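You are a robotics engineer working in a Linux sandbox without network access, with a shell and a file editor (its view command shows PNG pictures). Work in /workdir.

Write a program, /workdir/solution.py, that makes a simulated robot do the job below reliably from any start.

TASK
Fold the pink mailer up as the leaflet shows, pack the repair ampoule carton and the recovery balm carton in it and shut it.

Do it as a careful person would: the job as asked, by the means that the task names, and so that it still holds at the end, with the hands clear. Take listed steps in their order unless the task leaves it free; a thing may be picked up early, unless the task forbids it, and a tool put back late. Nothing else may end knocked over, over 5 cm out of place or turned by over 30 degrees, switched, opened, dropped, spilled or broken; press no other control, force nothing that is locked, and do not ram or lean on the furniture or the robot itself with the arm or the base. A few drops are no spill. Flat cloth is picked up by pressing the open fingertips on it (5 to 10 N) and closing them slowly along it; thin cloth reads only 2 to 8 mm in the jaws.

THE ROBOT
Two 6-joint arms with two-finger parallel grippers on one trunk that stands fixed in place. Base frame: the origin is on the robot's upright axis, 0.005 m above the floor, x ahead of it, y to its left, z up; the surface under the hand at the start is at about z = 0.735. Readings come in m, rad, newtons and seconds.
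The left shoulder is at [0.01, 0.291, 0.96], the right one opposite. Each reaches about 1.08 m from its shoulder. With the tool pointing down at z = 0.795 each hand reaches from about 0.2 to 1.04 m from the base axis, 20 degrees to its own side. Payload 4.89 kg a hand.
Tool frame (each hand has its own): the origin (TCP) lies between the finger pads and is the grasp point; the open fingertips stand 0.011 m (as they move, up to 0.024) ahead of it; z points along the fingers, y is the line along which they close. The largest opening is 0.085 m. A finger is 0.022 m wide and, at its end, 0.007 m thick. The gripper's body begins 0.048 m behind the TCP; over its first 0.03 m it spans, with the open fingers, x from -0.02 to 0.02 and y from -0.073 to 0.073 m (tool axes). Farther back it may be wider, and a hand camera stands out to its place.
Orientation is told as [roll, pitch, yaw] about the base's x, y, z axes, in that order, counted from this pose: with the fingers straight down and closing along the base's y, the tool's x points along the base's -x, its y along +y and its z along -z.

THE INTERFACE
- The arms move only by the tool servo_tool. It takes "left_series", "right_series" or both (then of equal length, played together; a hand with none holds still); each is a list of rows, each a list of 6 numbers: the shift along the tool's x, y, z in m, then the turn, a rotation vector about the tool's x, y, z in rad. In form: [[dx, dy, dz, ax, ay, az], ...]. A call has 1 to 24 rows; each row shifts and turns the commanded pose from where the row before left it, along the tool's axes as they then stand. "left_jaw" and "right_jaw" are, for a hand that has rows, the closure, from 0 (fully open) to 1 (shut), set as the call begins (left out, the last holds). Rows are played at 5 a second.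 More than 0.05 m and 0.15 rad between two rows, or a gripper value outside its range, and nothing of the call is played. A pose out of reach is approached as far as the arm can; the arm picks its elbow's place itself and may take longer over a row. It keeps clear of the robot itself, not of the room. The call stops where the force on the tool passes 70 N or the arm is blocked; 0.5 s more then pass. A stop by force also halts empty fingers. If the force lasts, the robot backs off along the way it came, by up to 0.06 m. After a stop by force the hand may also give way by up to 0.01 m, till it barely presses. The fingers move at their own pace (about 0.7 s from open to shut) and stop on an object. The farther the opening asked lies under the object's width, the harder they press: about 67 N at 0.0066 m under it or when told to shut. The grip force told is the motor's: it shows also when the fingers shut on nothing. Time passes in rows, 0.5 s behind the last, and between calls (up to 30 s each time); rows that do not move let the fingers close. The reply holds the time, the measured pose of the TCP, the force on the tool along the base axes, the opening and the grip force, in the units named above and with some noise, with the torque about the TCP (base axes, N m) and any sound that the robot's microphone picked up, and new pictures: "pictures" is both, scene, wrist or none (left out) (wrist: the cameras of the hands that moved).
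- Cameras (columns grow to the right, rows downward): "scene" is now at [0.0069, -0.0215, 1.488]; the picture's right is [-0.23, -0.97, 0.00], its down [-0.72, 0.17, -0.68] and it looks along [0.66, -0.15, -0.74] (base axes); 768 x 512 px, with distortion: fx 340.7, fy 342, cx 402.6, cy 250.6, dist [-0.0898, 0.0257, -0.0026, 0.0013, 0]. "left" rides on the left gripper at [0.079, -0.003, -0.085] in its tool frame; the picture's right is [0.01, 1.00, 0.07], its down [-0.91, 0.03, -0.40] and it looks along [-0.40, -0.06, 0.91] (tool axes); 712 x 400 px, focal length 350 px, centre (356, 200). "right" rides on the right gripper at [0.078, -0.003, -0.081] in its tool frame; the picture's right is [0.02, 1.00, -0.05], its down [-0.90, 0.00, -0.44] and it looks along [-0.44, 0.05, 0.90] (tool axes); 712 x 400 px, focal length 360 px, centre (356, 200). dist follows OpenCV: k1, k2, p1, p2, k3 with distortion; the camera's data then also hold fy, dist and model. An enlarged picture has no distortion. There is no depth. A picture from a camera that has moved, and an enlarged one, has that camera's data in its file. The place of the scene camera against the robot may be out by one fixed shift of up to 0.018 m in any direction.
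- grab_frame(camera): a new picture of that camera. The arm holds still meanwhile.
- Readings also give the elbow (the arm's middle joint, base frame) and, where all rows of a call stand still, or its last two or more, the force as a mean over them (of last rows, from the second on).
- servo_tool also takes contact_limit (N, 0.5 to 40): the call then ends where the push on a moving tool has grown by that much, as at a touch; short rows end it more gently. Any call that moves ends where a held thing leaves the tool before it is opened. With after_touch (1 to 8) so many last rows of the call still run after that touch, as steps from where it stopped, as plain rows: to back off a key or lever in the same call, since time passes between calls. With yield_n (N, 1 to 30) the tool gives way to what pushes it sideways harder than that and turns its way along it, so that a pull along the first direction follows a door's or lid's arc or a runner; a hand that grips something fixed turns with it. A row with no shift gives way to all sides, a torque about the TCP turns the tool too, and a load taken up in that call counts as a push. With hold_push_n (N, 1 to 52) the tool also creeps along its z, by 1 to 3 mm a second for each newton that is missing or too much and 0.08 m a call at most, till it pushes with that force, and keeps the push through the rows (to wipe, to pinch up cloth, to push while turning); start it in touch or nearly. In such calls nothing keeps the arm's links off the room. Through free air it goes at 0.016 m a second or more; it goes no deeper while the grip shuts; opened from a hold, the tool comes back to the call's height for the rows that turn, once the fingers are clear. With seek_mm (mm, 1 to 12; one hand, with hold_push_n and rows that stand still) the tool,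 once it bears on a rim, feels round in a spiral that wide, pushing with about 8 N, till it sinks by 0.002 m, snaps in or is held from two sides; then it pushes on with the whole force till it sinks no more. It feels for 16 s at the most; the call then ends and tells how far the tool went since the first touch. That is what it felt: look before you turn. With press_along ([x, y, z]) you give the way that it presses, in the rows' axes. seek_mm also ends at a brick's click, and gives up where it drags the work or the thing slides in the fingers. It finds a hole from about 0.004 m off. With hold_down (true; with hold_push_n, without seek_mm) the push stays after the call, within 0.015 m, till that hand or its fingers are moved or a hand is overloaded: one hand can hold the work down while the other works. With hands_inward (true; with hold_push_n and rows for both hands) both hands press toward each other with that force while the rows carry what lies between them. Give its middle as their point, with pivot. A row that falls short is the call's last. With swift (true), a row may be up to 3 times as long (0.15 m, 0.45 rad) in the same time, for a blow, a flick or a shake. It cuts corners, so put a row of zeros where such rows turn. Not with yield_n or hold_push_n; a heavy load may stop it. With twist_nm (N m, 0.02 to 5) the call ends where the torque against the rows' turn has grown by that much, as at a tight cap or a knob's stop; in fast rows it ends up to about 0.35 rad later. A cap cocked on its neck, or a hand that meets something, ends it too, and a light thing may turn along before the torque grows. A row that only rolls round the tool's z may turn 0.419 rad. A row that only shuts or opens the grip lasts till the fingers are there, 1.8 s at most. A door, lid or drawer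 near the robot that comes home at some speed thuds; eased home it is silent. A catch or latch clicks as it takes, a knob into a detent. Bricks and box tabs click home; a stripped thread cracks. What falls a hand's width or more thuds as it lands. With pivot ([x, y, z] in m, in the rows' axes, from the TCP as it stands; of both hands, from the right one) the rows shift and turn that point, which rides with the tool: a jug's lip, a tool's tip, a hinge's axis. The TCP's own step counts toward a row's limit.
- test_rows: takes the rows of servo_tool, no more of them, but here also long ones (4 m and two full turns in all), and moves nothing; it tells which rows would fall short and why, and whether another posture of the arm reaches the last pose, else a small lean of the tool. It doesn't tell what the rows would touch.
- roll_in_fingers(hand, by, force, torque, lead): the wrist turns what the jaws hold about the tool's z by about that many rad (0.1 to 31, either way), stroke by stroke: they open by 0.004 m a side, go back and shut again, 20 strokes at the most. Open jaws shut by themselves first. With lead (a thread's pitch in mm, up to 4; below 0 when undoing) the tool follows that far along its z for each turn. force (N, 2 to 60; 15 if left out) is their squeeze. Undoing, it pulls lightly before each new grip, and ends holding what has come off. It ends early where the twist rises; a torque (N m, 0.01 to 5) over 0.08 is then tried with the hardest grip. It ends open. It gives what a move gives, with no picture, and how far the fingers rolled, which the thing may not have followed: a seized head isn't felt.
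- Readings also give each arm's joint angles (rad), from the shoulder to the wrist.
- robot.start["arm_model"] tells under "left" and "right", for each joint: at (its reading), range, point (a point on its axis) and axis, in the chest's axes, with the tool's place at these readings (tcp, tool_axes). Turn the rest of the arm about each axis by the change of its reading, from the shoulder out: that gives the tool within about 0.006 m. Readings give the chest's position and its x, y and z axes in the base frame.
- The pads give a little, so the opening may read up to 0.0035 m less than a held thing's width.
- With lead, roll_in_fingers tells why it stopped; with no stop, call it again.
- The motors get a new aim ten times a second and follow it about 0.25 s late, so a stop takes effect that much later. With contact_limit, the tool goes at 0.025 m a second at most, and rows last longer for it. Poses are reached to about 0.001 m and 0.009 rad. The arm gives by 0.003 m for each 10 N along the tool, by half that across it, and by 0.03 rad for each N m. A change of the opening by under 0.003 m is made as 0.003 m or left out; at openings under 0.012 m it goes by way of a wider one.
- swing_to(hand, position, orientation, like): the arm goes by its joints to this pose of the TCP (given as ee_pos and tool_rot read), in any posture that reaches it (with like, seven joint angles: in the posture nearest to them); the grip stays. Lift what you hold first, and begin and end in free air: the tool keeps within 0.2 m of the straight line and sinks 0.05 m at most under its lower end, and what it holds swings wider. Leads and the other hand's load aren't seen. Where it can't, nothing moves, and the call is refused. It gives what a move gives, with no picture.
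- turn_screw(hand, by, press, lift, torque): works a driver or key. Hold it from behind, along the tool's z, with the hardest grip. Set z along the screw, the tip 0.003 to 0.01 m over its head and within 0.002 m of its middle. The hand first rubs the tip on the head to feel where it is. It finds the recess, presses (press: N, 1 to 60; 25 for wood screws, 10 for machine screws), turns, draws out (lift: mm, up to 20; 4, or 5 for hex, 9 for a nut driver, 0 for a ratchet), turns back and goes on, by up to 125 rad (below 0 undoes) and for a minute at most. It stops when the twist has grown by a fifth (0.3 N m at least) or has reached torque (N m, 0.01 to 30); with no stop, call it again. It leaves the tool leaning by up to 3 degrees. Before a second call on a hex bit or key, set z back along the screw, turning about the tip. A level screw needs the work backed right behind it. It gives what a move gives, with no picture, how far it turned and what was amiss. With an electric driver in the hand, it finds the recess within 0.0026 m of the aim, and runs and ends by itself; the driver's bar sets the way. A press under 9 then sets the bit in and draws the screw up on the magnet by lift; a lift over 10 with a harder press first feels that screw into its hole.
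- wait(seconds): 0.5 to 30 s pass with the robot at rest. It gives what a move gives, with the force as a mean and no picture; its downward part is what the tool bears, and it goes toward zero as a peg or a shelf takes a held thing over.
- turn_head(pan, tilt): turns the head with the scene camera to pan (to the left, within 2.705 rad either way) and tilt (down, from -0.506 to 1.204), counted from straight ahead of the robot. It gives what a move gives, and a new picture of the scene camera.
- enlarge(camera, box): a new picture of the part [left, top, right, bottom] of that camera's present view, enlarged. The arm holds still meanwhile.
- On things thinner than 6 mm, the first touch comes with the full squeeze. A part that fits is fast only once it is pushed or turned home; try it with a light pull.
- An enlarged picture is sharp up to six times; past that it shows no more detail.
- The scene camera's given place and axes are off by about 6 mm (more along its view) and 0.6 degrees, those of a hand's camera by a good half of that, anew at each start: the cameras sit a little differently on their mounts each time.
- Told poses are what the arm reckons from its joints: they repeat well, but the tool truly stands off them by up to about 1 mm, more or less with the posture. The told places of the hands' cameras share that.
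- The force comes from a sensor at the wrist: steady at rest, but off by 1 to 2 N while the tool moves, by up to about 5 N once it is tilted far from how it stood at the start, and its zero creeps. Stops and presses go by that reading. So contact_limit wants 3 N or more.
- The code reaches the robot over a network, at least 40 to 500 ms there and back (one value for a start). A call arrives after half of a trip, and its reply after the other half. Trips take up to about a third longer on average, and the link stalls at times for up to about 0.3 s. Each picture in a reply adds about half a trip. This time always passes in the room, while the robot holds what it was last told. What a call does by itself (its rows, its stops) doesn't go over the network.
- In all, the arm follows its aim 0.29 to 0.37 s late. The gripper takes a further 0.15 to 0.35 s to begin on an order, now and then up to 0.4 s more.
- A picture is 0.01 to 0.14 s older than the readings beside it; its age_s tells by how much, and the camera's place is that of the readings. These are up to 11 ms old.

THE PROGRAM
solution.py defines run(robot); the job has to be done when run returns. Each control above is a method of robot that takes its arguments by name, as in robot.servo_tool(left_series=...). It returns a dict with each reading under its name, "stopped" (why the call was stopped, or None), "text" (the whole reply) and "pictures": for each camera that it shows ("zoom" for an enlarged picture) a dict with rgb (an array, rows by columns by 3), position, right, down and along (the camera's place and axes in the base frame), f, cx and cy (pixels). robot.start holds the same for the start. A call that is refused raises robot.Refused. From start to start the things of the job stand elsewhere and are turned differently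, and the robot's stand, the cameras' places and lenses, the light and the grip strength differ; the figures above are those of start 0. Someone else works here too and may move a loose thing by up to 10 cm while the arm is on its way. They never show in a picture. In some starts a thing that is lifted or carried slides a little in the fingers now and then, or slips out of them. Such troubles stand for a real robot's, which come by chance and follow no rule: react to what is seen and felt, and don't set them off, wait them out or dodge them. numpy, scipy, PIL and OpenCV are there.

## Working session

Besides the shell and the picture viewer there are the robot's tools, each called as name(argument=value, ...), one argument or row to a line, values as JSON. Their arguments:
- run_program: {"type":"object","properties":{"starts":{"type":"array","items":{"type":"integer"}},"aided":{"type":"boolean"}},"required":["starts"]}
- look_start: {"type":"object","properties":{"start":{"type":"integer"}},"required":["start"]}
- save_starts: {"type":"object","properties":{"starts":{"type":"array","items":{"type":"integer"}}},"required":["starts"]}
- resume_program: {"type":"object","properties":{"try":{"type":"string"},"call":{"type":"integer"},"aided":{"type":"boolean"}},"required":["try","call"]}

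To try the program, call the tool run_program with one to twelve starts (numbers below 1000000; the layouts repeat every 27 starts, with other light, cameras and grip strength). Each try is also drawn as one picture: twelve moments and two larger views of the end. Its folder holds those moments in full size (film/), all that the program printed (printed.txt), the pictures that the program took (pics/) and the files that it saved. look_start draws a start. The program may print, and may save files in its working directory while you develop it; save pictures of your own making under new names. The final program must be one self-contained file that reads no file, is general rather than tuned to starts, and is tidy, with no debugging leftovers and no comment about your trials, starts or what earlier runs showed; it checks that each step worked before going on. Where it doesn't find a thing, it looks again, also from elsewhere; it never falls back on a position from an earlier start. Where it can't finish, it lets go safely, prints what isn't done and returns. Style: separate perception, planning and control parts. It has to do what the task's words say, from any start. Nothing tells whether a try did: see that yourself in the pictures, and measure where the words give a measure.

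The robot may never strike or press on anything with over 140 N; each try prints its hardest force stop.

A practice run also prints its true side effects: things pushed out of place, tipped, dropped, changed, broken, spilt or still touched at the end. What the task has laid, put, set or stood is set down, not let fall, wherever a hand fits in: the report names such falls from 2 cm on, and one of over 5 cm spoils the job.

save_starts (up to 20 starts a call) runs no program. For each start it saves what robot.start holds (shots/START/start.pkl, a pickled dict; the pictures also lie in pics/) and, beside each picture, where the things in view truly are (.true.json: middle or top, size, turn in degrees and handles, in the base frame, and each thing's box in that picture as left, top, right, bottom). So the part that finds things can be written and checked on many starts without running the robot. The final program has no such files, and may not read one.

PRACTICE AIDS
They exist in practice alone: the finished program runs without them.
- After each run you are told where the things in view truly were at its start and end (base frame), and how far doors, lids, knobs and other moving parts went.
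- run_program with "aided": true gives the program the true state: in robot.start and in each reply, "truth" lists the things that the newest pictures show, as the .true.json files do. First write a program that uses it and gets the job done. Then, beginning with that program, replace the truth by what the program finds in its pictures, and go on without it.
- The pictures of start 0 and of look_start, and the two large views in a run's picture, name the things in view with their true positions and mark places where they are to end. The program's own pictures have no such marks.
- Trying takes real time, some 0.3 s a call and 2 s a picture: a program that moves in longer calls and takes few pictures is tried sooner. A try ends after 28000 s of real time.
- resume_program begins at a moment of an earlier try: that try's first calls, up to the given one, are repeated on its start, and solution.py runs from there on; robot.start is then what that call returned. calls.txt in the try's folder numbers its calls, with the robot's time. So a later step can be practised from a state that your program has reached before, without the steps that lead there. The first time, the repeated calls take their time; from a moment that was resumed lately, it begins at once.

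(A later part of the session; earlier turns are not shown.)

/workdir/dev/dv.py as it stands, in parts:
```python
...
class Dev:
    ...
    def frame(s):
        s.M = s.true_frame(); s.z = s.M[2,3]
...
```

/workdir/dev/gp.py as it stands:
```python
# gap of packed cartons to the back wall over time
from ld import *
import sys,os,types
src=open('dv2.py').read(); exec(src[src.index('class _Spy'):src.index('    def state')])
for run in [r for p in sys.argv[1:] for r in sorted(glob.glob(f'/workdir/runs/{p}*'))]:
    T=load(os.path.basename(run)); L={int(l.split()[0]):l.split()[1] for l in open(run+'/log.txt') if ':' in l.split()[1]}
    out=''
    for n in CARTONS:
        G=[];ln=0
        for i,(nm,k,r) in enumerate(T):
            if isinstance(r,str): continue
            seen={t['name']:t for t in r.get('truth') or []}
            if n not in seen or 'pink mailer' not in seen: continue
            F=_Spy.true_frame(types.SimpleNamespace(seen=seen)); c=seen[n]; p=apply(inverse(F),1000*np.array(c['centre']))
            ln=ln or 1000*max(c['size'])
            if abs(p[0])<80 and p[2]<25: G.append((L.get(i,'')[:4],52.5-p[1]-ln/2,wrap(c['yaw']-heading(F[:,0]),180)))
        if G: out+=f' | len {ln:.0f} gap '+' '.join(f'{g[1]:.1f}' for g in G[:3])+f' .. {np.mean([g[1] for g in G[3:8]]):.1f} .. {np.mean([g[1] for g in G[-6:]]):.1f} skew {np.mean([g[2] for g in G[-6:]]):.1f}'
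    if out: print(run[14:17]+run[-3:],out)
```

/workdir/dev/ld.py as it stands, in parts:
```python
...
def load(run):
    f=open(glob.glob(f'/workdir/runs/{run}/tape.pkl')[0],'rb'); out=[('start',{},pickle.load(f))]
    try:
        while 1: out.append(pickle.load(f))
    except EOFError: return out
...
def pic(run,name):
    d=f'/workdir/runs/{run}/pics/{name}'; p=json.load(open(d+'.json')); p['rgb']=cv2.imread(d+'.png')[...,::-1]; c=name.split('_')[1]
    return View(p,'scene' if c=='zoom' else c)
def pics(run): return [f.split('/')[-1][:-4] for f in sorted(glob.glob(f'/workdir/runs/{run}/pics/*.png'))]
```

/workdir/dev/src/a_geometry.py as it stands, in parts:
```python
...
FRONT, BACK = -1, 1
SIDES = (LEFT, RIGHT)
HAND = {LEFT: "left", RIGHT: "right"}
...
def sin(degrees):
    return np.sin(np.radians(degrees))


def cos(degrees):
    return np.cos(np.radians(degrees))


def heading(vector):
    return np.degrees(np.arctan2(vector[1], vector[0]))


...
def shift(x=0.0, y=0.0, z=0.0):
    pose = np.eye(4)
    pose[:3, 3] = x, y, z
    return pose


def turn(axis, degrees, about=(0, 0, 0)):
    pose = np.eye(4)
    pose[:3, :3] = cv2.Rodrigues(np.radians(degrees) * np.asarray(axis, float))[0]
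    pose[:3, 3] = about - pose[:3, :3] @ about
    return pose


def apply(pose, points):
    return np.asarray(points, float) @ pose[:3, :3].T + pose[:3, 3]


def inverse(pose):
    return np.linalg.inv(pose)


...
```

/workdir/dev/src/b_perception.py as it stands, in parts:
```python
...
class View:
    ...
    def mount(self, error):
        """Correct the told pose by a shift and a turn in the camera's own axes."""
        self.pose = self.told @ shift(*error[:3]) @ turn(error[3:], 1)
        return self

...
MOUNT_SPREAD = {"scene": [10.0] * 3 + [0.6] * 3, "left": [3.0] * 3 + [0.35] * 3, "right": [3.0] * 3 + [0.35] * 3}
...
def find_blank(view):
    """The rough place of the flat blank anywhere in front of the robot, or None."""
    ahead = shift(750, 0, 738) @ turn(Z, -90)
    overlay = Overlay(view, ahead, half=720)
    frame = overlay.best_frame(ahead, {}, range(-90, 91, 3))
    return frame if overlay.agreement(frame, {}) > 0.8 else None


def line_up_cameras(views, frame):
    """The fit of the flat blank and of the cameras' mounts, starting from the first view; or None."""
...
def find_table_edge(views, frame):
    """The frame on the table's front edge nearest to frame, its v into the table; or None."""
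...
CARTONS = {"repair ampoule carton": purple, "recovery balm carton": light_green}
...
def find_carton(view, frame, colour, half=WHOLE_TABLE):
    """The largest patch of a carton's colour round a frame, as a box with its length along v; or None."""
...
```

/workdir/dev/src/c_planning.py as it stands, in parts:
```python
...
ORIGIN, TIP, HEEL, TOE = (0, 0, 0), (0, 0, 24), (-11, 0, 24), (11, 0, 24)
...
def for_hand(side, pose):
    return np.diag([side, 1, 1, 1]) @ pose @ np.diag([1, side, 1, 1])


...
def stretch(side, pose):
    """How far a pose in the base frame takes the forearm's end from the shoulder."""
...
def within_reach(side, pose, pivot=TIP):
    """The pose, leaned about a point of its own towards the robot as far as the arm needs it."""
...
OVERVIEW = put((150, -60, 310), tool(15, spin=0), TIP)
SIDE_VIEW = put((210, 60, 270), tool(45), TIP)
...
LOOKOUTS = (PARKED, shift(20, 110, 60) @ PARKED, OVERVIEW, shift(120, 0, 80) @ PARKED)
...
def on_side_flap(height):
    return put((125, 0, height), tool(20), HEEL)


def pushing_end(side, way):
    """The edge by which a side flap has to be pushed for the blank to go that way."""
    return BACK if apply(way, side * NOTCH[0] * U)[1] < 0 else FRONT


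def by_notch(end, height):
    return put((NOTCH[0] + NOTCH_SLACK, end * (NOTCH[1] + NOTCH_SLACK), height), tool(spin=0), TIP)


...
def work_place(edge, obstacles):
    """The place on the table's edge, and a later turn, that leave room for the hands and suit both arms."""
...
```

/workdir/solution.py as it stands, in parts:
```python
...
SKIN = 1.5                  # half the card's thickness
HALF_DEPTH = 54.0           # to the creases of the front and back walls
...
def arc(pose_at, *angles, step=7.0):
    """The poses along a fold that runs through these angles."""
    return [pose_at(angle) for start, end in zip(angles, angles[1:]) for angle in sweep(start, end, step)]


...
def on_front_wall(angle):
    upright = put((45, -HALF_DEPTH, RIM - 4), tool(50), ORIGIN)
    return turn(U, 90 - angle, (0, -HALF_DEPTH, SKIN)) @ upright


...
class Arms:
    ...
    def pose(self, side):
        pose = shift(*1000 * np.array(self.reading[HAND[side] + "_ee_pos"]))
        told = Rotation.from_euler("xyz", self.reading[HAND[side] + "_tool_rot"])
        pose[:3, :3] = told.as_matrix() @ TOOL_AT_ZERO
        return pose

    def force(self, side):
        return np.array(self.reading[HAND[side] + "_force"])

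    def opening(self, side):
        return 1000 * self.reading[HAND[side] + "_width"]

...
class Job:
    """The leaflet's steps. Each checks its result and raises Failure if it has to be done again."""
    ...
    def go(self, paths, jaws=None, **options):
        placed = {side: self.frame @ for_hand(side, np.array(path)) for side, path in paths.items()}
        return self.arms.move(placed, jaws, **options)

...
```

```bash
cd /workdir; cat runs/074_start20/printed.txt; ls runs/074_start20 runs/074_start20/*/ | head -70; cut -c1-220 runs/074_start20/calls.txt | head -50; cat dev/dry.py dev/ik.py
```

```text
Trouble trying to raise the back wall: the left hand cannot reach its place
Trouble trying to raise the back wall: the left hand cannot reach its place
Trouble trying to raise the back wall: the left hand cannot reach its place
Trouble trying to raise the back wall: the left hand cannot reach its place
Trouble trying to raise the back wall: the left hand cannot reach its place
Not done: raise the back wall; raise the front wall; fold in the right ears; fold in the left ears; raise the left outer wall; raise the right outer wall; lock the left inner wall; lock the right inner wall; pack the repair ampoule carton; pack the recovery balm carton; fold the tuck flap; fold the lid's left wing; fold the lid's right wing; shut the lid
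runs/074_start20:
calls.txt
film
film.png
pics
printed.txt
solution.py

runs/074_start20/film/:
00_0s.png
01_0s.png
02_8s.png
03_16s.png
04_24s.png
05_29s.png
06_42s.png
07_48s.png
08_54s.png
09_62s.png
10_69s.png
11_73s.png

runs/074_start20/pics/:
000_left.json
000_left.png
000_right.json
000_right.png
000_scene.json
000_scene.png
001_scene.json
001_scene.png
009_left.json
009_left.png
010_right.json
010_right.png
012_left.json
012_left.png
013_right.json
013_right.png
016_zoom.json
016_zoom.png
017_left.json
017_left.png
018_right.json
018_right.png
021_left.json
021_left.png
022_right.json
022_right.png
024_left.json
024_left.png
025_right.json
025_right.png
028_left.json
028_left.png
029_right.json
029_right.png
034_zoom.json
034_zoom.png
039_zoom.json
039_zoom.png
044_zoom.json
044_zoom.png
049_zoom.json
049_zoom.png
1 0.2 s grab_frame
2 5.1 s servo_tool
3 7.6 s servo_tool
4 10.1 s servo_tool
5 11.5 s servo_tool
6 15.5 s servo_tool
7 15.8 s grab_frame
8 16.2 s grab_frame
9 19.8 s servo_tool
10 20.0 s grab_frame
11 20.4 s grab_frame
12 23.9 s servo_tool
13 24.1 s enlarge
14 26.3 s grab_frame
15 26.7 s grab_frame
16 29.0 s servo_tool
17 29.3 s grab_frame
18 29.7 s grab_frame
19 31.5 s servo_tool
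20 31.8 s grab_frame
21 32.2 s grab_frame
22 34.2 s servo_tool
23 34.6 s grab_frame
24 35.0 s grab_frame
25 37.5 s servo_tool
26 39.2 s servo_tool
27 41.9 s servo_tool
28 42.2 s enlarge
29 45.8 s servo_tool
30 48.3 s servo_tool
31 51.0 s servo_tool
32 51.2 s enlarge
33 53.9 s servo_tool
34 55.6 s servo_tool
35 58.2 s servo_tool
36 58.5 s enlarge
37 61.6 s servo_tool
38 63.2 s servo_tool
39 65.7 s servo_tool
40 65.9 s enlarge
41 68.9 s servo_tool
42 70.5 s servo_tool
43 73.1 s servo_tool
# dry run of the job with stubbed perception: collects commanded poses per step in the mailer frame
from ik import *
import inspect
class Fake:
    class Refused(Exception): pass
    def __init__(s):
        s.start=shot(0)[0]; s.rec=[]
def collect(patch=None):
    job=Job(Fake()); job.frame=np.eye(4); job.edge=shift(y=-95); A=job.arms; rec=[]; gaps=both(85.)
    A.aim={s:for_hand(s,PARKED) for s in SIDES}
    def move(paths,jaws=None,step=45.,rest=0,**k):
        jaws=jaws or {}; gaps.update(jaws)
        tr=A._interpolate({**{s:A.aim[s] for s in SIDES},**paths},max(step,20),0)
        fr=next(f for f in inspect.stack(0)[1:] if f.function not in ('move','go','lift','set_jaws','press_down'))
        rec.append((f'{cur[0]}/{fr.function}:{fr.lineno-fr.frame.f_code.co_firstlineno}',{s:np.array(t) for s,t in tr.items()},set(paths),dict(gaps)))
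        A.aim={s:t[-1] for s,t in tr.items()}; A.clicks=2; return True
    A.move=move; A.opening=lambda s:max(3,gaps[s]); A.press_down=lambda *a:A.lift(a[0],-4)
    job.look=lambda *a,**k:None; job.expect=lambda *a:None; job.slide_to_edge=lambda:None
    job.eyes.grab=lambda c:job.eyes.scene; Overlay.best_fold=lambda s,f,folds,n:folds[n]
    if patch: patch(job)
    cur=['']
    for n,st in job.steps():
        if n.startswith(('find','pack')): continue
        cur[0]=n.replace('the ',''); st()
        if 'back wall' in n: job.folds['back']=58
    return rec
def place(yaw,dist,y,v=95):
    R=turn(Z,yaw-90); p=R[:2,1]*(dist+v); p=p+R[:2,0]*(y-p[1])/R[1,0]; return shift(*p,740)@R
def check(rec,F,only=''):
    bad={}
    for name,tr,moved,_ in rec:
        if only not in name: continue
        G=F@shift(y=-25) if name.startswith(('raise back','raise front')) else F
        for s in moved:
            k=ik(s,G@tr[s]); q=k['q']; I=inverse(G)
            low=min(np.where(apply(I,k[p])[:,1]>-140,apply(I,k[p])[:,2],999).min() for p in ('wr1','wr2','W'))
            for tag,b,v in (('far',k['d'].max()>800,k['d'].max()),('near',k['d'].min()<200,k['d'].min()),('q4',q[:,4].max()>4.65,q[:,4].max()),('q5',q[:,5].min()<.2,q[:,5].min()),('q6',abs(q[:,6]).max()>2.95,abs(q[:,6]).max()),('low',low<65,low)):
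                if b: bad.setdefault((name.split('/')[0],HAND[s][0],tag),[]).append((name.split('/')[1],round(float(v),2)))
    return bad
def table(recf,ys=(-250,-150,-50,50,150)):
    R={}
    for iy,y in enumerate(ys):
      for ia,yaw in enumerate((-15,0,15)):
        for id_,dist in enumerate((530,590,650)):
            F=place(yaw,dist,y)
            for k,v in check(recf(F),F).items(): R.setdefault(k,[np.zeros((len(ys),3,3),int),set()]); R[k][0][iy,ia,id_]=1; R[k][1]|={a for a,_ in v}
    print('columns y',ys,'x yaw -15,0,15 x dist 530,590,650')
    for k,(m,w) in sorted(R.items()): print('  |  '.join(' '.join(''.join('.X'[c] for c in b) for b in a) for a in m),*k,sorted(w)[:4])
if __name__=='__main__':
    rec=collect(); table(lambda F:rec)
from ld import *
def ik(side, P):
    """P (...,4,4) base-frame tool poses in mm -> dict of margins (standard branch)"""
    P=for_hand(side*-1*-1, P) if False else P
    M=np.diag([1,side,1,1.]); P=M@P@M   # mirror left onto right
    z=P[...,:3,2]; W=P[...,:3,3]-242*z-(60,-420,960)
    rho=np.hypot(W[...,0],W[...,1]); q0=np.arctan2(W[...,1],W[...,0])-np.arcsin(134/rho)
    f=np.stack([np.cos(q0),np.sin(q0),0*q0],-1); n=np.stack([-np.sin(q0),np.cos(q0),0*q0],-1)
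    q5=np.arccos((z*n).sum(-1)); th=np.arctan2(-(z*f).sum(-1),-z[...,2])
    r=(W*f).sum(-1)-100*np.cos(th); h=W[...,2]+100*np.sin(th); d=np.hypot(r,h)
    dc=np.minimum(d,816.9); q3=np.pi-np.arccos((425**2+392**2-dc**2)/(2*425*392))
    q1=np.arctan2(r,h)-np.arccos((425**2+dc**2-392**2)/(2*425*dc)); q4=q1+q3-th
    a5=f*np.cos(th)[...,None]-Z*np.sin(th)[...,None]; x=P[...,:3,0]
    q6=np.arctan2((np.cross(-a5,x)*z).sum(-1),-(a5*x).sum(-1))
    o=np.array([60,-420,960.]); m=np.array([1,side,1])
    wr1=(o+f*r[...,None]+7*n+Z*h[...,None])*m; elb=(o+f*(425*np.sin(q1))[...,None]+7*n+Z*(425*np.cos(q1))[...,None])*m
    return dict(q=np.stack([q0,q1,0*q0,q3,q4,q5,q6],-1),d=d,wr1=wr1,wr2=wr1+127*n*m,W=(W+o)*m,elb=elb)
def rpose(r,h):
    p=shift(*1000*np.array(r[h+'_ee_pos'])); p[:3,:3]=Rotation.from_euler('xyz',r[h+'_tool_rot']).as_matrix()@TOOL_AT_ZERO; return p
```

View /workdir/runs/074_start20/film.png

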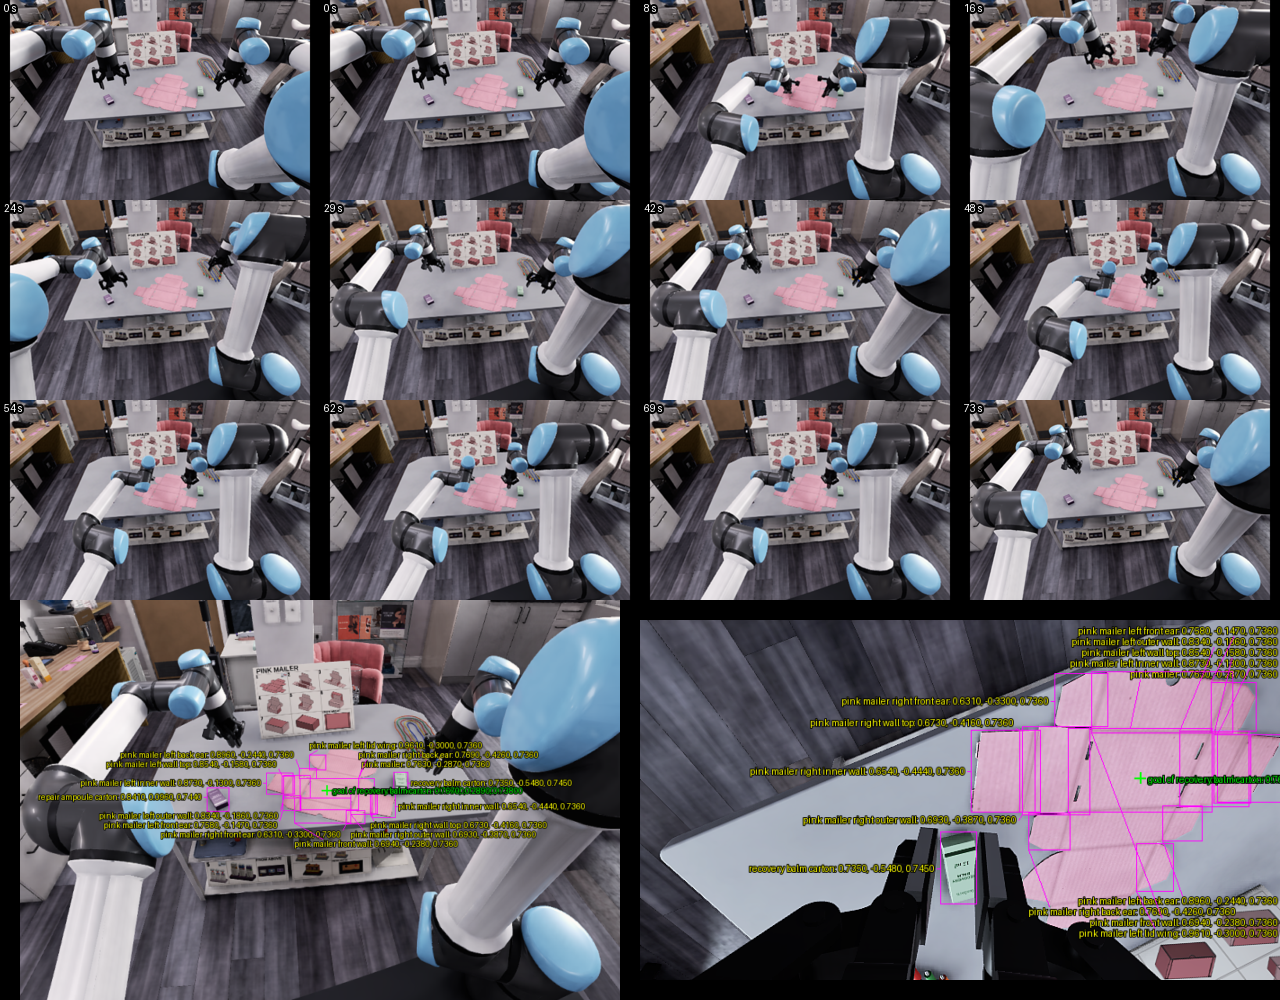

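```bash
cd /workdir/dev; cat ld.py dv2.py tape.py; cat dry2.py sv.py
```

```text
import pickle, json, glob
exec(''.join(open(f).read() for f in sorted(glob.glob('/workdir/dev/src/*.py'))))
np.set_printoptions(suppress=True,precision=2,linewidth=200)
def shot(i):
    s=pickle.load(open(f'/workdir/shots/{i}/start.pkl','rb')); T={}
    for c in ('left','right','scene'): T.update({t['name']:t for t in json.load(open(f'/workdir/shots/{i}/pics/000_{c}.true.json'))['things']})
    m=T['pink mailer']; return s,T,shift(*1000*np.array(m['centre'])-(0,0,2))@turn(Z,m['yaw'])
def sheet(ims, cols):
    ims=[np.clip(i if i.ndim==3 else np.dstack([i]*3),0,255).astype('u1') for i in ims]
    h=max(i.shape[0] for i in ims); w=max(i.shape[1] for i in ims)
    ims=[np.pad(i,((0,h+2-i.shape[0]),(0,w+2-i.shape[1]),(0,0))) for i in ims]; ims+=[0*ims[0]]*(-len(ims)%cols)
    cv2.imwrite('/workdir/pics/m.png',np.vstack([np.hstack(ims[k:k+cols]) for k in range(0,len(ims),cols)])[...,::-1])
def load(run):
    f=open(glob.glob(f'/workdir/runs/{run}/tape.pkl')[0],'rb'); out=[('start',{},pickle.load(f))]
    try:
        while 1: out.append(pickle.load(f))
    except EOFError: return out
def views(T):
    return [View(p, 'scene' if c=='zoom' else c) for n,k,r in T[1:] if not isinstance(r,str) for c,p in (r.get('pictures') or {}).items()]
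def draw(v,F,folds):
    im=np.ascontiguousarray(v.rgb.astype('u1'))
    for f in faces(folds,eye_in(v,F)): cv2.polylines(im,[(v.project(apply(F,f))*16).astype('i4')],True,(0,90,255),1,cv2.LINE_AA,4)
    return im
def truth(r,n): return next((t for t in r.get('truth',[]) if t['name']==n),None)
def tframe(r): m=truth(r,'pink mailer'); return shift(*1000*np.array(m['centre'])-(0,0,2))@turn(Z,m['yaw'])
def pic(run,name):
    d=f'/workdir/runs/{run}/pics/{name}'; p=json.load(open(d+'.json')); p['rgb']=cv2.imread(d+'.png')[...,::-1]; c=name.split('_')[1]
    return View(p,'scene' if c=='zoom' else c)
def pics(run): return [f.split('/')[-1][:-4] for f in sorted(glob.glob(f'/workdir/runs/{run}/pics/*.png'))]


# ---- dev logging (truth is only printed, never used)
np.set_printoptions(suppress=True, linewidth=200, precision=1)
import inspect as _ins, time as _time
_SHORT = lambda n: ''.join(w[0] for w in n.split()[2:]).upper() if n.split()[-1] != 'wing' else n.split()[2][0].upper()+'Wg'
class _Spy:
    def __init__(s, robot):
        s.r = robot; s.start = robot.start; s.Refused = robot.Refused; s.old = {}; s.note(robot.start); s.f = open('log.txt', 'w'); s.job = None
    def note(s, r): s.seen = {t['name']: t for t in r.get('truth') or []}
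    def log(s, *a): print(s.r.count, *a, file=s.f, flush=True)
    def true_frame(s):
        d = s.seen; t = d['pink mailer']; c = np.array(t['centre'])*1000; M = shift(*c)@turn(Z, t['yaw'])
        L = {'front wall': (0,-54), 'back wall': (0,54), 'left outer wall': (-90.7,0), 'right outer wall': (90.7,0)}
        for k, g in (('left', -1), ('right', 1)):
            if abs(d.get(f'pink mailer {k} outer wall', {}).get('now', 9)) < 1: L[k+' wall top'] = (g*153.7, 0); L[k+' inner wall'] = (g*160.7, 0)
        A = [(0,0)]; B = [c[:2]]
        for n, p in L.items():
            if 'pink mailer '+n in d: A.append(p); B.append(np.array(d['pink mailer '+n]['pivot'][:2])*1000)
        A = np.array(A)@[1,1j]; B = np.array(B)@[1,1j]
        if len(A) > 3:
            w = ((B-B.mean())*(A-A.mean()).conj()).sum(); w /= abs(w); o = B.mean()-w*A.mean()
            M = shift(o.real, o.imag, c[2]) @ turn(Z, np.degrees(np.angle(w)))
        return M
    def state(s):
        A = {_SHORT(n): t['now'] for n, t in sorted(s.seen.items()) if 'now' in t and 'mailer' in n}
        ch = {n: v for n, v in A.items() if abs(v-s.old.get(n, 0)) > 2.5}; s.old.update(ch); o = ' '.join(f"{n}={v:.0f}" for n, v in ch.items())
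        if 'pink mailer' in s.seen and s.job and s.job.frame is not None:
            D = inverse(s.job.frame)@s.true_frame(); o += f" @{D[0,3]:.0f},{D[1,3]:.0f},{D[2,3]-2:.0f} y{heading(D[:,0]):.1f}".replace('-0,','0,').replace('-0 ','0 ')
            if s.seen['pink mailer']['tilt']: o += f" t{s.seen['pink mailer']['tilt']}"
        return o
    def __getattr__(s, name):
        def call(**kw):
            r = getattr(s.r, name)(**kw); s.note(r)
            if name == 'servo_tool':
                fr = next((f for f in _ins.stack(0)[1:] if f.function not in ('move','go','lift','set_jaws')))
                odd = [l for l in r['text'].split('\n') if not l.startswith(('time_s','left_','right_','chest','head pan','stopped','stops so')) and 'joints allow' not in l]
                if r['stopped']: odd.insert(0, 'STOP ' + r['stopped'][11:70])
                odd = ' | '.join(odd).replace(', approached as far as the arm can','').replace(' (1 is at the shoulder)','')
                R = s.job.frame[:3,:3].T if s.job.frame is not None else np.eye(3)
                s.log(f'{fr.function[-12:]}:{fr.lineno-fr.frame.f_code.co_firstlineno}', *[f"{h[0]}{','.join(str(int(round(x))) for x in R@r[h+'_force'])} w{1000*r[h+'_width']:.0f}" for h in ('left','right') if h+'_series' in kw or np.linalg.norm(r[h+'_force']) > 6], s.state(), '!'+odd[:170] if odd else '')
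                if 'reach' in odd: print(s.r.count, fr.function, odd[:150])
            return r
        return call
_look = Job.look
def _look2(self, *c):
    spy = self.arms.robot; before = spy.__dict__.get('lastfolds', {})
    try: _look(self, *c)
    finally: spy.log('LOOK', ' '.join(f"{k.replace('left ','l').replace('right ','r').replace(' ','')}:{v:.0f}" for k, v in self.folds.items() if k in c or abs(v-before.get(k,0)) > 3), spy.state()); spy.lastfolds = dict(self.folds)
Job.look = _look2
_init = Job.__init__
def _init2(self, robot): _init(self, robot); robot.job = self
Job.__init__ = _init2
_withdraw = Job.withdraw
def _withdraw2(self):
    spy = self.arms.robot; spy.log('TROUBLE', _sys.exc_info()[1]); spy.troubles = spy.__dict__.get('troubles', 0)+1; print('at call', spy.r.count)
    if spy.troubles > MAX_TROUBLES: raise KeyboardInterrupt
    _withdraw(self)
Job.withdraw = _withdraw2
_run0 = run
def run(robot):
    with suppress(KeyboardInterrupt): _run0(_Spy(robot))
_fm = find_mailer
def find_mailer(view, frame, folds, creases):
    with open('looks.pkl', 'ab') as f: _pk.dump((dict(vars(view), rgb=view.rgb.astype('u1')), frame, dict(folds), creases), f)
    return _fm(view, frame, folds, creases)
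_lal = Job.look_at_lid
def _lal2(self):
    _lal(self); self.arms.robot.log('LOOK LID', self.folds['lid'], 'true', self.arms.robot.seen.get('pink mailer lid', {}).get('now'))
Job.look_at_lid = _lal2

# ---- dev harness: record replies, replay the first N on a resumed try
import pickle as _pk, sys as _sys, io as _io
class Tape:
    def __init__(s, robot, src, n):
        s._r = robot; s.Refused = robot.Refused; s._old = []; s.count = 0; s._out = _sys.stdout
        s._f = open('tape.pkl', 'wb'); s.start = robot.start
        if src:
            f = open(f'/workdir/runs/{src}/tape.pkl', 'rb'); s.start = _pk.load(f)
            s._old = [_pk.load(f) for _ in range(n)]; _sys.stdout = _io.StringIO()
        _pk.dump(dict(s.start), s._f)
    def __getattr__(s, name):
        def call(**kw):
            s.count += 1
            if s.count > STOP: raise KeyboardInterrupt
            if s._old:
                nm, k, r = s._old.pop(0)
                same = nm == name and k.keys() == kw.keys() and all(k[a] == kw[a] or (np.shape(k[a]) == np.shape(kw[a]) and not isinstance(k[a], str) and np.allclose(k[a], kw[a], atol=2e-5)) for a in k)
                if not same: print('REPLAY DIFFERS at', s.count, nm, name, file=s._out)
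                if not s._old: _sys.stdout = s._out
            else:
                try: r = getattr(s._r, name)(**kw)
                except s.Refused as e: r = str(e)
            _pk.dump((name, kw, r), s._f); s._f.flush()
            if isinstance(r, str): raise s.Refused(r)
            return r
        return call
_run = run
def run(robot):
    global RESUME
    cands = [c.split(':') for c in RESUME.split(',') if c]; RESUME = ('', 0)
    for t, n in cands:
        when = float(open(f'/workdir/runs/{t}/calls.txt').read().split('\n')[int(n)-1].split()[1])
        if abs(when-robot.start['time_s']) < 0.3: RESUME = (t, int(n))
    assert RESUME[0] or robot.start['time_s'] < 5
    _run(Tape(robot, *RESUME))

_move0 = Arms.move
def move(self, *a, **k):
    global MAX_ROWS
    if self.robot.r.count >= RESUME[1]: MAX_ROWS = SLOW
    return _move0(self, *a, **k)
Arms.move = move
from dry import *
import ld
ld.within_reach0=ld.within_reach; ld.within_reach=lambda s,p,spare=0:p
recs={s:collect(lambda j:(setattr(j,'nearer_hand',lambda s=s:s),setattr(j,'carry',lambda f:None))) for s in SIDES}
R={}
for y in (-250,-120,0,120,200):
  for yaw in (-15,0,15):
    for dist in (510,590,660):
        F=place(yaw,dist,y,70); e=F@shift(y=-70)
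        P,sw=work_place(e,[apply(F,(-330,90,0)),apply(F,(330,90,0))]); G=P@shift(y=10)@turn(Z,sw)
        s0=min(SIDES,key=lambda side: stretch(side,P@for_hand(side,under_wing(150)))); out={}
        for name,tr,moved,_ in recs[s0]:
            H=P if name.startswith(('raise back','raise front')) else G
            for s in moved:
                p=H@tr[s]; l=np.array([ld.within_reach0(s,x) for x in p]); lean=np.degrees(np.arccos(np.clip((l[:,:3,2]*p[:,:3,2]).sum(1),-1,1))).max()
                k=ik(s,l); q=k['q']; I=inverse(P)
                low=min(np.where(apply(I,k[p])[:,1]>-130,apply(I,k[p])[:,2],999).min() for p in ('wr1','wr2','W'))
                for tag,b,v in (('lean',lean>6.5 and 'park' not in name,lean),('near',k['d'].min()<190,k['d'].min()),('q4',q[:,4].max()>4.7,q[:,4].max()),('q5',q[:,5].min()<.2,q[:,5].min()),('q6',abs(q[:,6]).max()>2.95,abs(q[:,6]).max()),('low',low<65,low)):
                    if b: out[name.split('/')[1][-12:]+HAND[s][0]+' '+tag]=round(float(v),2)
        if out: print(y,yaw,dist,'->',round(P[1,3]),sw,HAND[s0][0],' '.join(f'{k}={v:g}' for k,v in out.items()))
from ld import *
import sys, time
for run in sys.argv[1:]:
    T=load(run); vs=views(T[:16]); F=tframe(T[12][2]) if truth(T[12][2],'pink mailer') else tframe(T[0][2])
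    F0=find_blank(vs[0]); D0=inverse(F)@F0; F0[2,3]=F[2,3]; t=time.time()
    fit=line_up_cameras(vs[1:6],F0)
    if not fit: print(run,'NONE'); continue
    D=inverse(F)@fit.frame
    print(run,D0[:2,3].round(),'fit',D[:2,3].round(1),round(heading(D[:,0]),1),round(fit.misfit,2),np.array([Overlay(v,fit.frame).agreement(fit.frame,{}) for v in vs[1:6]]),fit.mounts['scene'].round(1),round(time.time()-t,1))
```

```bash
cd /workdir/dev; ls /workdir/shots; cat > t20.py <<'E'
from ik import *
import os
def survey(run):
    P=pics(run); v0=pic(run,[p for p in P if 'scene' in p][1]); F0=find_blank(v0)
    hs=[p for p in P if not p.startswith('000') and ('left' in p or 'right' in p)]; z=[p for p in P if 'zoom' in p][0]
    vs=[pic(run,p) for p in hs[:4]+[z]]; best=None
    for h in range(724,752,4):
        F0[2,3]=h; fit=line_up_cameras(vs,F0.copy())
        if fit:
            c=fit.misfit+0.01*sum(np.sum((fit.mounts[n]/MOUNT_SPREAD[n])**2) for n in fit.mounts)
            if best is None or c<best[0]: best=c,fit
    fit=best[1]; [v.mount(fit.mounts[v.camera]) for v in vs]
    edge=find_table_edge(vs[2:4],fit.frame); C=[]
    for n,col in CARTONS.items():
        for p in hs[4:12]:
            v=pic(run,p); c=find_carton(v.mount(fit.mounts[v.camera]),fit.frame@shift(y=100),col)
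            if c: C.append(c.frame[:3,3]); break
    return fit.frame,edge,C
if __name__=='__main__':
    from multiprocessing import Pool
    runs={}
    for r in sorted(glob.glob('/workdir/runs/0[67]*')):
        n=int(r.split('start')[1])
        if os.path.exists(r+'/pics/001_scene.png') and len(os.listdir(r+'/pics'))>30: runs[n%27]=os.path.basename(r)
    print(runs)
    with Pool(os.cpu_count()) as p: R=dict(zip(runs,p.map(survey,runs.values())))
    pickle.dump(R,open('layouts.pkl','wb'))
E
nproc; time timeout 550 python3 t20.py
```

```text
0
1
10
11
2
3
4
5
6
7
8
9
2
{10: '068_start64', 4: '073_start58', 5: '073_start59', 6: '067_start33', 7: '068_start61', 8: '068_start35', 9: '067_start36', 0: '064_start27', 1: '068_start55', 2: '073_start56', 3: '068_start57', 11: '068_start38', 12: '073_start39', 13: '073_start40', 14: '073_start41', 15: '073_start15', 16: '073_start43', 17: '074_start17', 18: '074_start18', 19: '074_start19', 20: '074_start20', 21: '074_start21'}
real	5m11.026s
user	10m4.887s
sys	0m1.551s
```

```bash
cd /workdir/dev; cat > t21.py <<'E'
from ik import *
R=pickle.load(open('layouts.pkl','rb'))
def lean(s,p):
    l=within_reach(s,p); return round(float(np.degrees(np.arccos(np.clip(l[:3,2]@p[:3,2],-1,1))))), round(float(stretch(s,l)))
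for n,(F,E,C) in sorted(R.items()):
    P,sw=work_place(E,C); way=inverse(F)@P; D=inverse(E)@F
    o=f'{n:2d} F {F[0,3]:.0f} {F[1,3]:.0f} {heading(F[:,0])+90:.0f} edge yaw {heading(E[:,0])+90:.0f} d {D[1,3]:.0f} rel {heading(D[:,0]):.0f} | place {P[0,3]:.0f} {P[1,3]:.0f} sw {sw} way {way[0,3]:.0f} | C '+' '.join(str(apply(inverse(E),c)[:2].round()) for c in C)
    for s in SIDES:
        e=pushing_end(s,way); o+=f' {HAND[s][0]}{"FB"[e>0]} {lean(s,F@for_hand(s,by_notch(e,0)))}'
    print(o)
F=R[20][0]; p=F@for_hand(-1,by_notch(BACK,0))
for ax in (0,-15,-30,-45):
    a=np.cross(p[:3,2],(cos(ax),sin(ax),0)); print(ax,[round(stretch(-1,turn(a,l,apply(p,TIP))@p)) for l in range(0,71,10)])
E
python3 t21.py
```

```text
 0 F 665 -173 -9 edge yaw -13 d 125 rel 4 | place 607 -181 sw 6 way 16 | C [-280.  170.] [396. 172.] lB (0, 726) rB (0, 545)
 1 F 779 111 17 edge yaw 14 d 137 rel 3 | place 716 86 sw -3 way 6 | C [-332.  222.] [299. 194.] lB (0, 648) rB (3, 804)
 2 F 715 -110 -9 edge yaw -5 d 158 rel -4 | place 635 -12 sw 0 way -84 | C [-387.  199.] [305. 239.] lB (0, 736) rB (0, 609)
 3 F 780 138 43 edge yaw 8 d 127 rel 35 | place 731 72 sw 0 way 16 | C [-303.  219.] [329. 234.] lF (0, 495) rB (26, 804)
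 4 F 743 56 31 edge yaw 2 d 158 rel 29 | place 657 4 sw 0 way 0 | C [-302.  171.] [405. 156.] lB (0, 587) rB (0, 798)
 5 F 738 -132 13 edge yaw -12 d 132 rel 25 | place 679 -109 sw 12 way -35 | C [-310.  151.] [322. 149.] lF (0, 603) rB (0, 686)
 6 F 687 -270 10 edge yaw -14 d 159 rel 25 | place 609 -219 sw 6 way -65 | C [-335.  158.] [261. 210.] lB (0, 746) rB (0, 613)
 7 F 714 -43 -29 edge yaw -4 d 115 rel -25 | place 672 1 sw -3 way -17 | C [-333.  207.] [278. 155.] lB (0, 761) rF (0, 477)
 8 F 702 -78 -21 edge yaw -14 d 137 rel -7 | place 640 -52 sw 3 way -1 | C [-285.  209.] [426. 200.] lB (0, 745) rB (0, 566)
 9 F 780 -109 -24 edge yaw -8 d 151 rel -15 | place 709 -37 sw 0 way -37 | C [-319.  253.] [363. 163.] lB (8, 802) rB (0, 630)
10 F 759 -14 6 edge yaw -10 d 125 rel 15 | place 705 -5 sw 0 way -15 | C [-328.  207.] [359. 228.] lB (0, 694) rB (0, 719)
11 F 667 162 39 edge yaw 13 d 127 rel 26 | place 623 101 sw -12 way 20 | C [-265.  176.] [341. 161.] lB (0, 464) rB (0, 804)
12 F 717 -33 -2 edge yaw 0 d 126 rel -2 | place 660 -24 sw 3 way -8 | C [-320.  174.] [273. 220.] lB (0, 683) rB (0, 650)
13 F 764 3 32 edge yaw 12 d 165 rel 19 | place 667 2 sw 0 way -50 | C [-288.  242.] [381. 192.] lB (0, 620) rB (0, 798)
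14 F 805 -320 4 edge yaw -14 d 169 rel 18 | place 730 -208 sw 6 way -116 | C [-379.  182.] [288. 207.] lB (25, 804) rB (0, 717)
15 F 763 90 26 edge yaw 8 d 158 rel 19 | place 683 19 sw 0 way 29 | C [-311.  185.] [336. 220.] lB (0, 608) rB (3, 805)
16 F 732 2 -13 edge yaw 4 d 133 rel -17 | place 670 -22 sw 0 way 38 | C [-276.  199.] [346. 196.] lB (0, 717) rB (0, 644)
17 F 723 33 40 edge yaw 11 d 149 rel 29 | place 646 18 sw 0 way -38 | C [-351.  216.] [263. 241.] lF (0, 490) rB (0, 790)
18 F 757 32 -12 edge yaw 2 d 135 rel -13 | place 691 90 sw -6 way -44 | C [-364.  202.] [259. 153.] lB (0, 728) rB (0, 682)
19 F 747 50 48 edge yaw 12 d 122 rel 36 | place 692 59 sw -3 way -47 | C [-401.  222.] [256. 207.] lF (0, 507) rB (8, 804)
20 F 763 -287 -35 edge yaw -11 d 148 rel -24 | place 703 -184 sw 12 way -51 | C [-391.  151.] [262. 170.] lB (39, 833) rB (0, 565)
21 F 771 147 1 edge yaw 13 d 127 rel -12 | place 718 125 sw 0 way 21 | C [-358.  204.] [280. 235.] lB (0, 678) rB (0, 782)
0 [944, 908, 875, 849, 832, 823, 827, 842]
-15 [944, 902, 864, 833, 811, 799, 799, 810]
-30 [944, 899, 858, 825, 800, 786, 783, 792]
-45 [944, 899, 858, 824, 799, 784, 782, 791]
```

```bash
cd /workdir/dev; cat > t22.py <<'E'
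from ik import *
R=pickle.load(open('layouts.pkl','rb'))
def lean(s,p):
    l=within_reach(s,p); return round(float(stretch(s,p))),round(float(np.degrees(np.arccos(np.clip(l[:3,2]@p[:3,2],-1,1))))), round(float(stretch(s,l)))
L={n:R[n][0] for n in (3,9,14,19,20)}; L['w1']=shift(805,-320,738)@turn(Z,-90-45); L['w2']=shift(800,160,738)@turn(Z,-90+50);L['w3']=shift(805,-320,738)@turn(Z,-90-20)
for n,F in L.items():
    facing=shift(*F[:3,3])@turn(Z,-90)
    for s in SIDES:
        print(n,HAND[s][0],'flap',lean(s,F@for_hand(s,on_side_flap(0))),'notch',lean(s,F@for_hand(s,by_notch(BACK,0))),'other',lean(-s,F@for_hand(s,by_notch(BACK,0))),'views',[lean(s,facing@for_hand(s,p))[1:] for p in (OVERVIEW,SIDE_VIEW)],'look',[lean(s,F@for_hand(s,p))[1:] for p in LOOKOUTS])
E
python3 t22.py; python3 gp.py 067 068 073
```

```text
3 l flap (483, 0, 483) notch (572, 0, 572) other (874, 25, 804) views [(0, 653), (0, 734)] look [(0, 372), (0, 464), (0, 549), (0, 368)]
3 r flap (844, 9, 804) notch (897, 26, 804) other (830, 6, 804) views [(0, 718), (0, 725)] look [(16, 805), (39, 829), (14, 805), (34, 803)]
9 l flap (762, 0, 762) notch (835, 8, 802) other (835, 8, 802) views [(0, 706), (0, 721)] look [(0, 755), (16, 803), (0, 786), (3, 800)]
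9 r flap (537, 0, 537) notch (630, 0, 630) other (896, 34, 804) views [(0, 656), (0, 728)] look [(0, 455), (0, 572), (0, 587), (0, 474)]
14 l flap (796, 0, 796) notch (887, 25, 804) other (734, 0, 734) views [(4, 801), (0, 793)] look [(0, 675), (0, 775), (1, 804), (0, 648)]
14 r flap (657, 0, 657) notch (717, 0, 717) other (1103, 39, 1009) views [(0, 677), (0, 804)] look [(0, 688), (2, 801), (0, 692), (0, 772)]
19 l flap (471, 0, 471) notch (549, 0, 549) other (773, 0, 773) views [(0, 636), (0, 690)] look [(0, 351), (0, 414), (0, 548), (0, 330)]
19 r flap (797, 0, 797) notch (837, 8, 804) other (834, 7, 805) views [(0, 660), (0, 686)] look [(12, 804), (38, 804), (6, 804), (33, 801)]
20 l flap (873, 18, 805) notch (944, 39, 833) other (764, 0, 764) views [(0, 771), (0, 745)] look [(13, 801), (39, 825), (20, 802), (24, 802)]
20 r flap (472, 0, 472) notch (565, 0, 565) other (994, 39, 911) views [(0, 640), (0, 759)] look [(0, 404), (0, 525), (0, 530), (0, 439)]
w1 l flap (964, 39, 835) notch (1024, 39, 914) other (805, 1, 800) views [(5, 802), (0, 796)] look [(39, 819), (39, 940), (39, 823), (39, 874)]
w1 r flap (488, 0, 488) notch (581, 0, 581) other (1023, 39, 940) views [(0, 682), (1, 803)] look [(0, 397), (0, 509), (0, 545), (0, 414)]
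w2 l flap (485, 0, 485) notch (569, 0, 569) other (884, 31, 803) views [(0, 666), (0, 755)] look [(0, 363), (0, 442), (0, 550), (0, 347)]
w2 r flap (897, 22, 805) notch (941, 39, 821) other (841, 9, 801) views [(0, 740), (0, 746)] look [(32, 804), (39, 895), (26, 804), (39, 859)]
w3 l flap (873, 20, 804) notch (957, 39, 845) other (780, 0, 780) views [(5, 802), (0, 796)] look [(3, 802), (32, 805), (20, 802), (8, 802)]
w3 r flap (569, 0, 569) notch (653, 0, 653) other (1075, 39, 987) views [(0, 682), (1, 803)] look [(0, 539), (0, 667), (0, 612), (0, 593)]
067t29  | len 84 gap 0.7 0.8 0.8 .. 0.9 .. 0.3 skew -0.2 | len 90 gap 1.0 1.0 1.1 .. 1.3 .. 0.8 skew -1.2
067t33  | len 95 gap 0.0 0.1 0.1 .. 0.1 .. 1.1 skew -0.1 | len 94 gap 1.1 1.1 1.1 .. 1.4 .. 0.4 skew -0.1
067t34  | len 92 gap 0.7 0.7 0.8 .. 1.2 .. 0.2 skew 0.1 | len 96 gap 0.1 0.0 0.1 .. -0.2 .. -0.1 skew 0.1
067t35  | len 90 gap -0.2 -0.0 -0.0 .. -0.3 .. 0.7 skew 1.0 | len 92 gap 0.0 0.7 0.7 .. 0.3 .. -0.8 skew 0.0
067t36  | len 96 gap -0.1 0.0 -0.0 .. -0.0 .. 0.8 skew 0.1 | len 90 gap 0.1 1.0 1.0 .. 0.7 .. 0.9 skew -0.9
067t37  | len 90 gap -0.3 -0.2 -0.1 .. 0.5 .. 0.6 skew -0.1 | len 96 gap 1.1 0.9 1.0 .. 1.4 .. 0.9 skew -2.1
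067t57  | len 84 gap 1.8 2.8 2.9 .. 2.8 .. 2.8 skew 1.0
068t35  | len 90 gap 0.2 0.7 0.6 .. 0.3 .. -0.4 skew 0.3 | len 92 gap 0.2 -0.0 -0.0 .. -0.0 .. 1.1 skew -2.7
068t38  | len 87 gap -0.1 0.9 1.0 .. 1.0 .. -0.4 skew 0.0 | len 91 gap 0.7 0.7 0.7 .. 1.1 .. 0.4 skew -2.0
068t55  | len 96 gap 1.1 0.9 0.9 .. 0.2 .. 0.4 skew 0.0 | len 101 gap -0.1 0.5 0.5 .. 0.4 .. 0.2 skew -1.0
068t57  | len 84 gap 1.1 0.9 1.0 .. 1.2 .. 0.7 skew 0.9 | len 99 gap 1.0 2.2 2.2 .. 2.2 .. 0.6 skew -0.1
068t61  | len 92 gap -0.2 0.1 0.1 .. 0.1 .. 0.4 skew -0.0 | len 96 gap 0.1 0.8 0.9 .. 1.0 .. 1.2 skew -1.0
068t64  | len 90 gap 0.0 0.2 0.2 .. 0.5 .. 0.5 skew -0.0 | len 96 gap 1.0 1.0 1.0 .. 1.0 .. 0.5 skew -1.0
073t15  | len 91 gap 0.2 0.1 0.1 .. 0.1 .. 0.1 skew -0.2 | len 88 gap -0.2 -0.2 -0.2 .. -0.1 .. 0.4 skew -0.2
073t39  | len 95 gap 0.8 0.7 0.7 .. 0.8 .. 1.4 skew 0.0 | len 92 gap 0.2 0.4 0.4 .. 0.3 .. 1.0 skew 0.0
073t40  | len 85 gap 0.6 0.4 0.4 .. 0.2 .. -0.0 skew 0.2 | len 99 gap 0.6 0.8 0.9 .. 0.7 .. 0.6 skew 0.2
073t41  | len 92 gap 1.1 1.3 1.3 .. 1.0 .. 0.2 skew 0.1 | len 93 gap 0.8 0.7 0.7 .. 0.4 .. 0.4 skew -0.9
073t43  | len 95 gap 0.7 0.7 0.7 .. 1.3 .. 1.1 skew 1.0 | len 91 gap 0.0 0.1 0.1 .. -0.2 .. 1.7 skew -2.0
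073t56  | len 84 gap 0.2 1.3 1.2 .. 1.1 .. 0.2 skew 0.2 | len 90 gap 0.6 0.6 0.5 .. 0.5 .. 0.8 skew 0.2
073t58  | len 89 gap 0.7 1.7 1.7 .. 1.4 .. 1.9 skew 2.0 | len 99 gap 1.4 1.5 1.5 .. 1.7 .. 2.2 skew -2.0
073t59  | len 89 gap 0.8 0.7 0.7 .. 0.4 .. 1.0 skew 0.1 | len 100 gap 0.2 0.2 0.2 .. -0.2 .. 0.6 skew 0.1
```

```bash
cd /workdir/dev; cat x1.py; sed -n '262,315p' ../runs/074_start17/calls.txt | tr '\n' ';'; grep -l "e_cartons" ../runs/*/log.txt; grep -h -B3 -A3 "e_cartons" ../runs/068_start57/log.txt | cut -c1-150
```

```text
Eyes = lambda r: None
def run(robot):
    np.set_printoptions(suppress=True, linewidth=200, precision=1)
    job = Job(robot); a = job.arms
    side = max(SIDES, key=a.opening)
    job.frame = a.pose(side) @ inverse(for_hand(side, astride_tuck(45, 45, 116)))
    def show(tag):
        T = {t['name']: t for t in a.reading.get('truth') or []}
        m = T.get('pink mailer')
        print(tag, side, job.frame[:3,:3].T@a.force(side), job.frame[:3,:3].T@a.force(-side), round(a.opening(side),1), [(n[12:], T[n]['now']) for n in ('pink mailer lid','pink mailer tuck flap','pink mailer left lid wing','pink mailer right lid wing','pink mailer front wall') if n in T], m and (np.array(m['centre'])*1000, m['tilt']))
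    show('start')
    for ang in range(48, 70, 3):
        job.go({side: astride_tuck(ang, ang, 116)}, rest=2); show(ang)
262 648.4 s servo_tool;263 650.6 s servo_tool;264 652.9 s servo_tool;265 654.5 s servo_tool;266 658.3 s servo_tool;267 658.6 s enlarge;268 660.3 s servo_tool;269 661.9 s servo_tool;270 663.5 s servo_tool;271 667.1 s servo_tool;272 667.4 s enlarge;273 671.3 s servo_tool;274 671.7 s grab_frame;275 675.7 s servo_tool;276 681.2 s servo_tool;277 684.0 s servo_tool;278 687.8 s servo_tool;279 689.7 s servo_tool;280 693.8 s servo_tool;281 696.5 s servo_tool;282 700.0 s servo_tool;283 700.3 s grab_frame;284 701.8 s servo_tool;285 704.4 s servo_tool;286 708.4 s servo_tool;287 710.4 s servo_tool;288 714.4 s servo_tool;289 714.7 s enlarge;290 718.9 s servo_tool;291 724.8 s servo_tool;292 728.4 s servo_tool;293 732.4 s servo_tool;294 732.7 s enlarge;295 736.8 s servo_tool;296 737.1 s grab_frame;297 741.2 s servo_tool;298 746.7 s servo_tool;299 749.4 s servo_tool;300 751.4 s servo_tool;301 754.5 s servo_tool;302 758.5 s servo_tool;303 760.5 s servo_tool;304 764.5 s servo_tool;305 764.8 s enlarge;306 768.9 s servo_tool;307 769.3 s grab_frame;308 773.4 s servo_tool;../runs/043_start1/log.txt
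../runs/058_start1/log.txt
```

```bash
cd /workdir/dev; cat > x2.py <<'E'

Eyes = lambda r: None
def run(robot):
    np.set_printoptions(suppress=True, linewidth=200, precision=1)
    job = Job(robot); a = job.arms
    side = min(SIDES, key=a.opening)
    job.frame = a.pose(side) @ inverse(for_hand(side, on_front_wall(90)))
    def show(tag):
        T = {t['name']: t for t in a.reading.get('truth') or []}
        m = T['pink mailer']; M = shift(*1000*np.array(m['centre'])) @ turn(Z, m['yaw']) @ turn(U, -m['tilt'])
        print(tag, job.frame[:3,:3].T@a.force(side), round(a.opening(side),1), 'box', apply(inverse(job.frame), M[:3,3]), m['yaw'], m['tilt'], 'lid', T['pink mailer lid']['now'], [(apply(inverse(M), 1000*np.array(T[n]['centre'])), T[n]['yaw']) for n in CARTONS if n in T], round(stretch(side, a.pose(side))), 'reach' in a.reading['text'])
    show('start')
    def tipped(angle): return turn(U, -angle, (0, HALF_DEPTH + SKIN, 0)) @ on_front_wall(90)
    last = 0
    for ang in (20, 28, 34, 40, 46, 0):
        job.go({side: arc(tipped, last, ang, step=4)}, rest=2); show(ang); last = ang
E
cat src/*.py x2.py > ../solution.py
```

```text
(no output)
```

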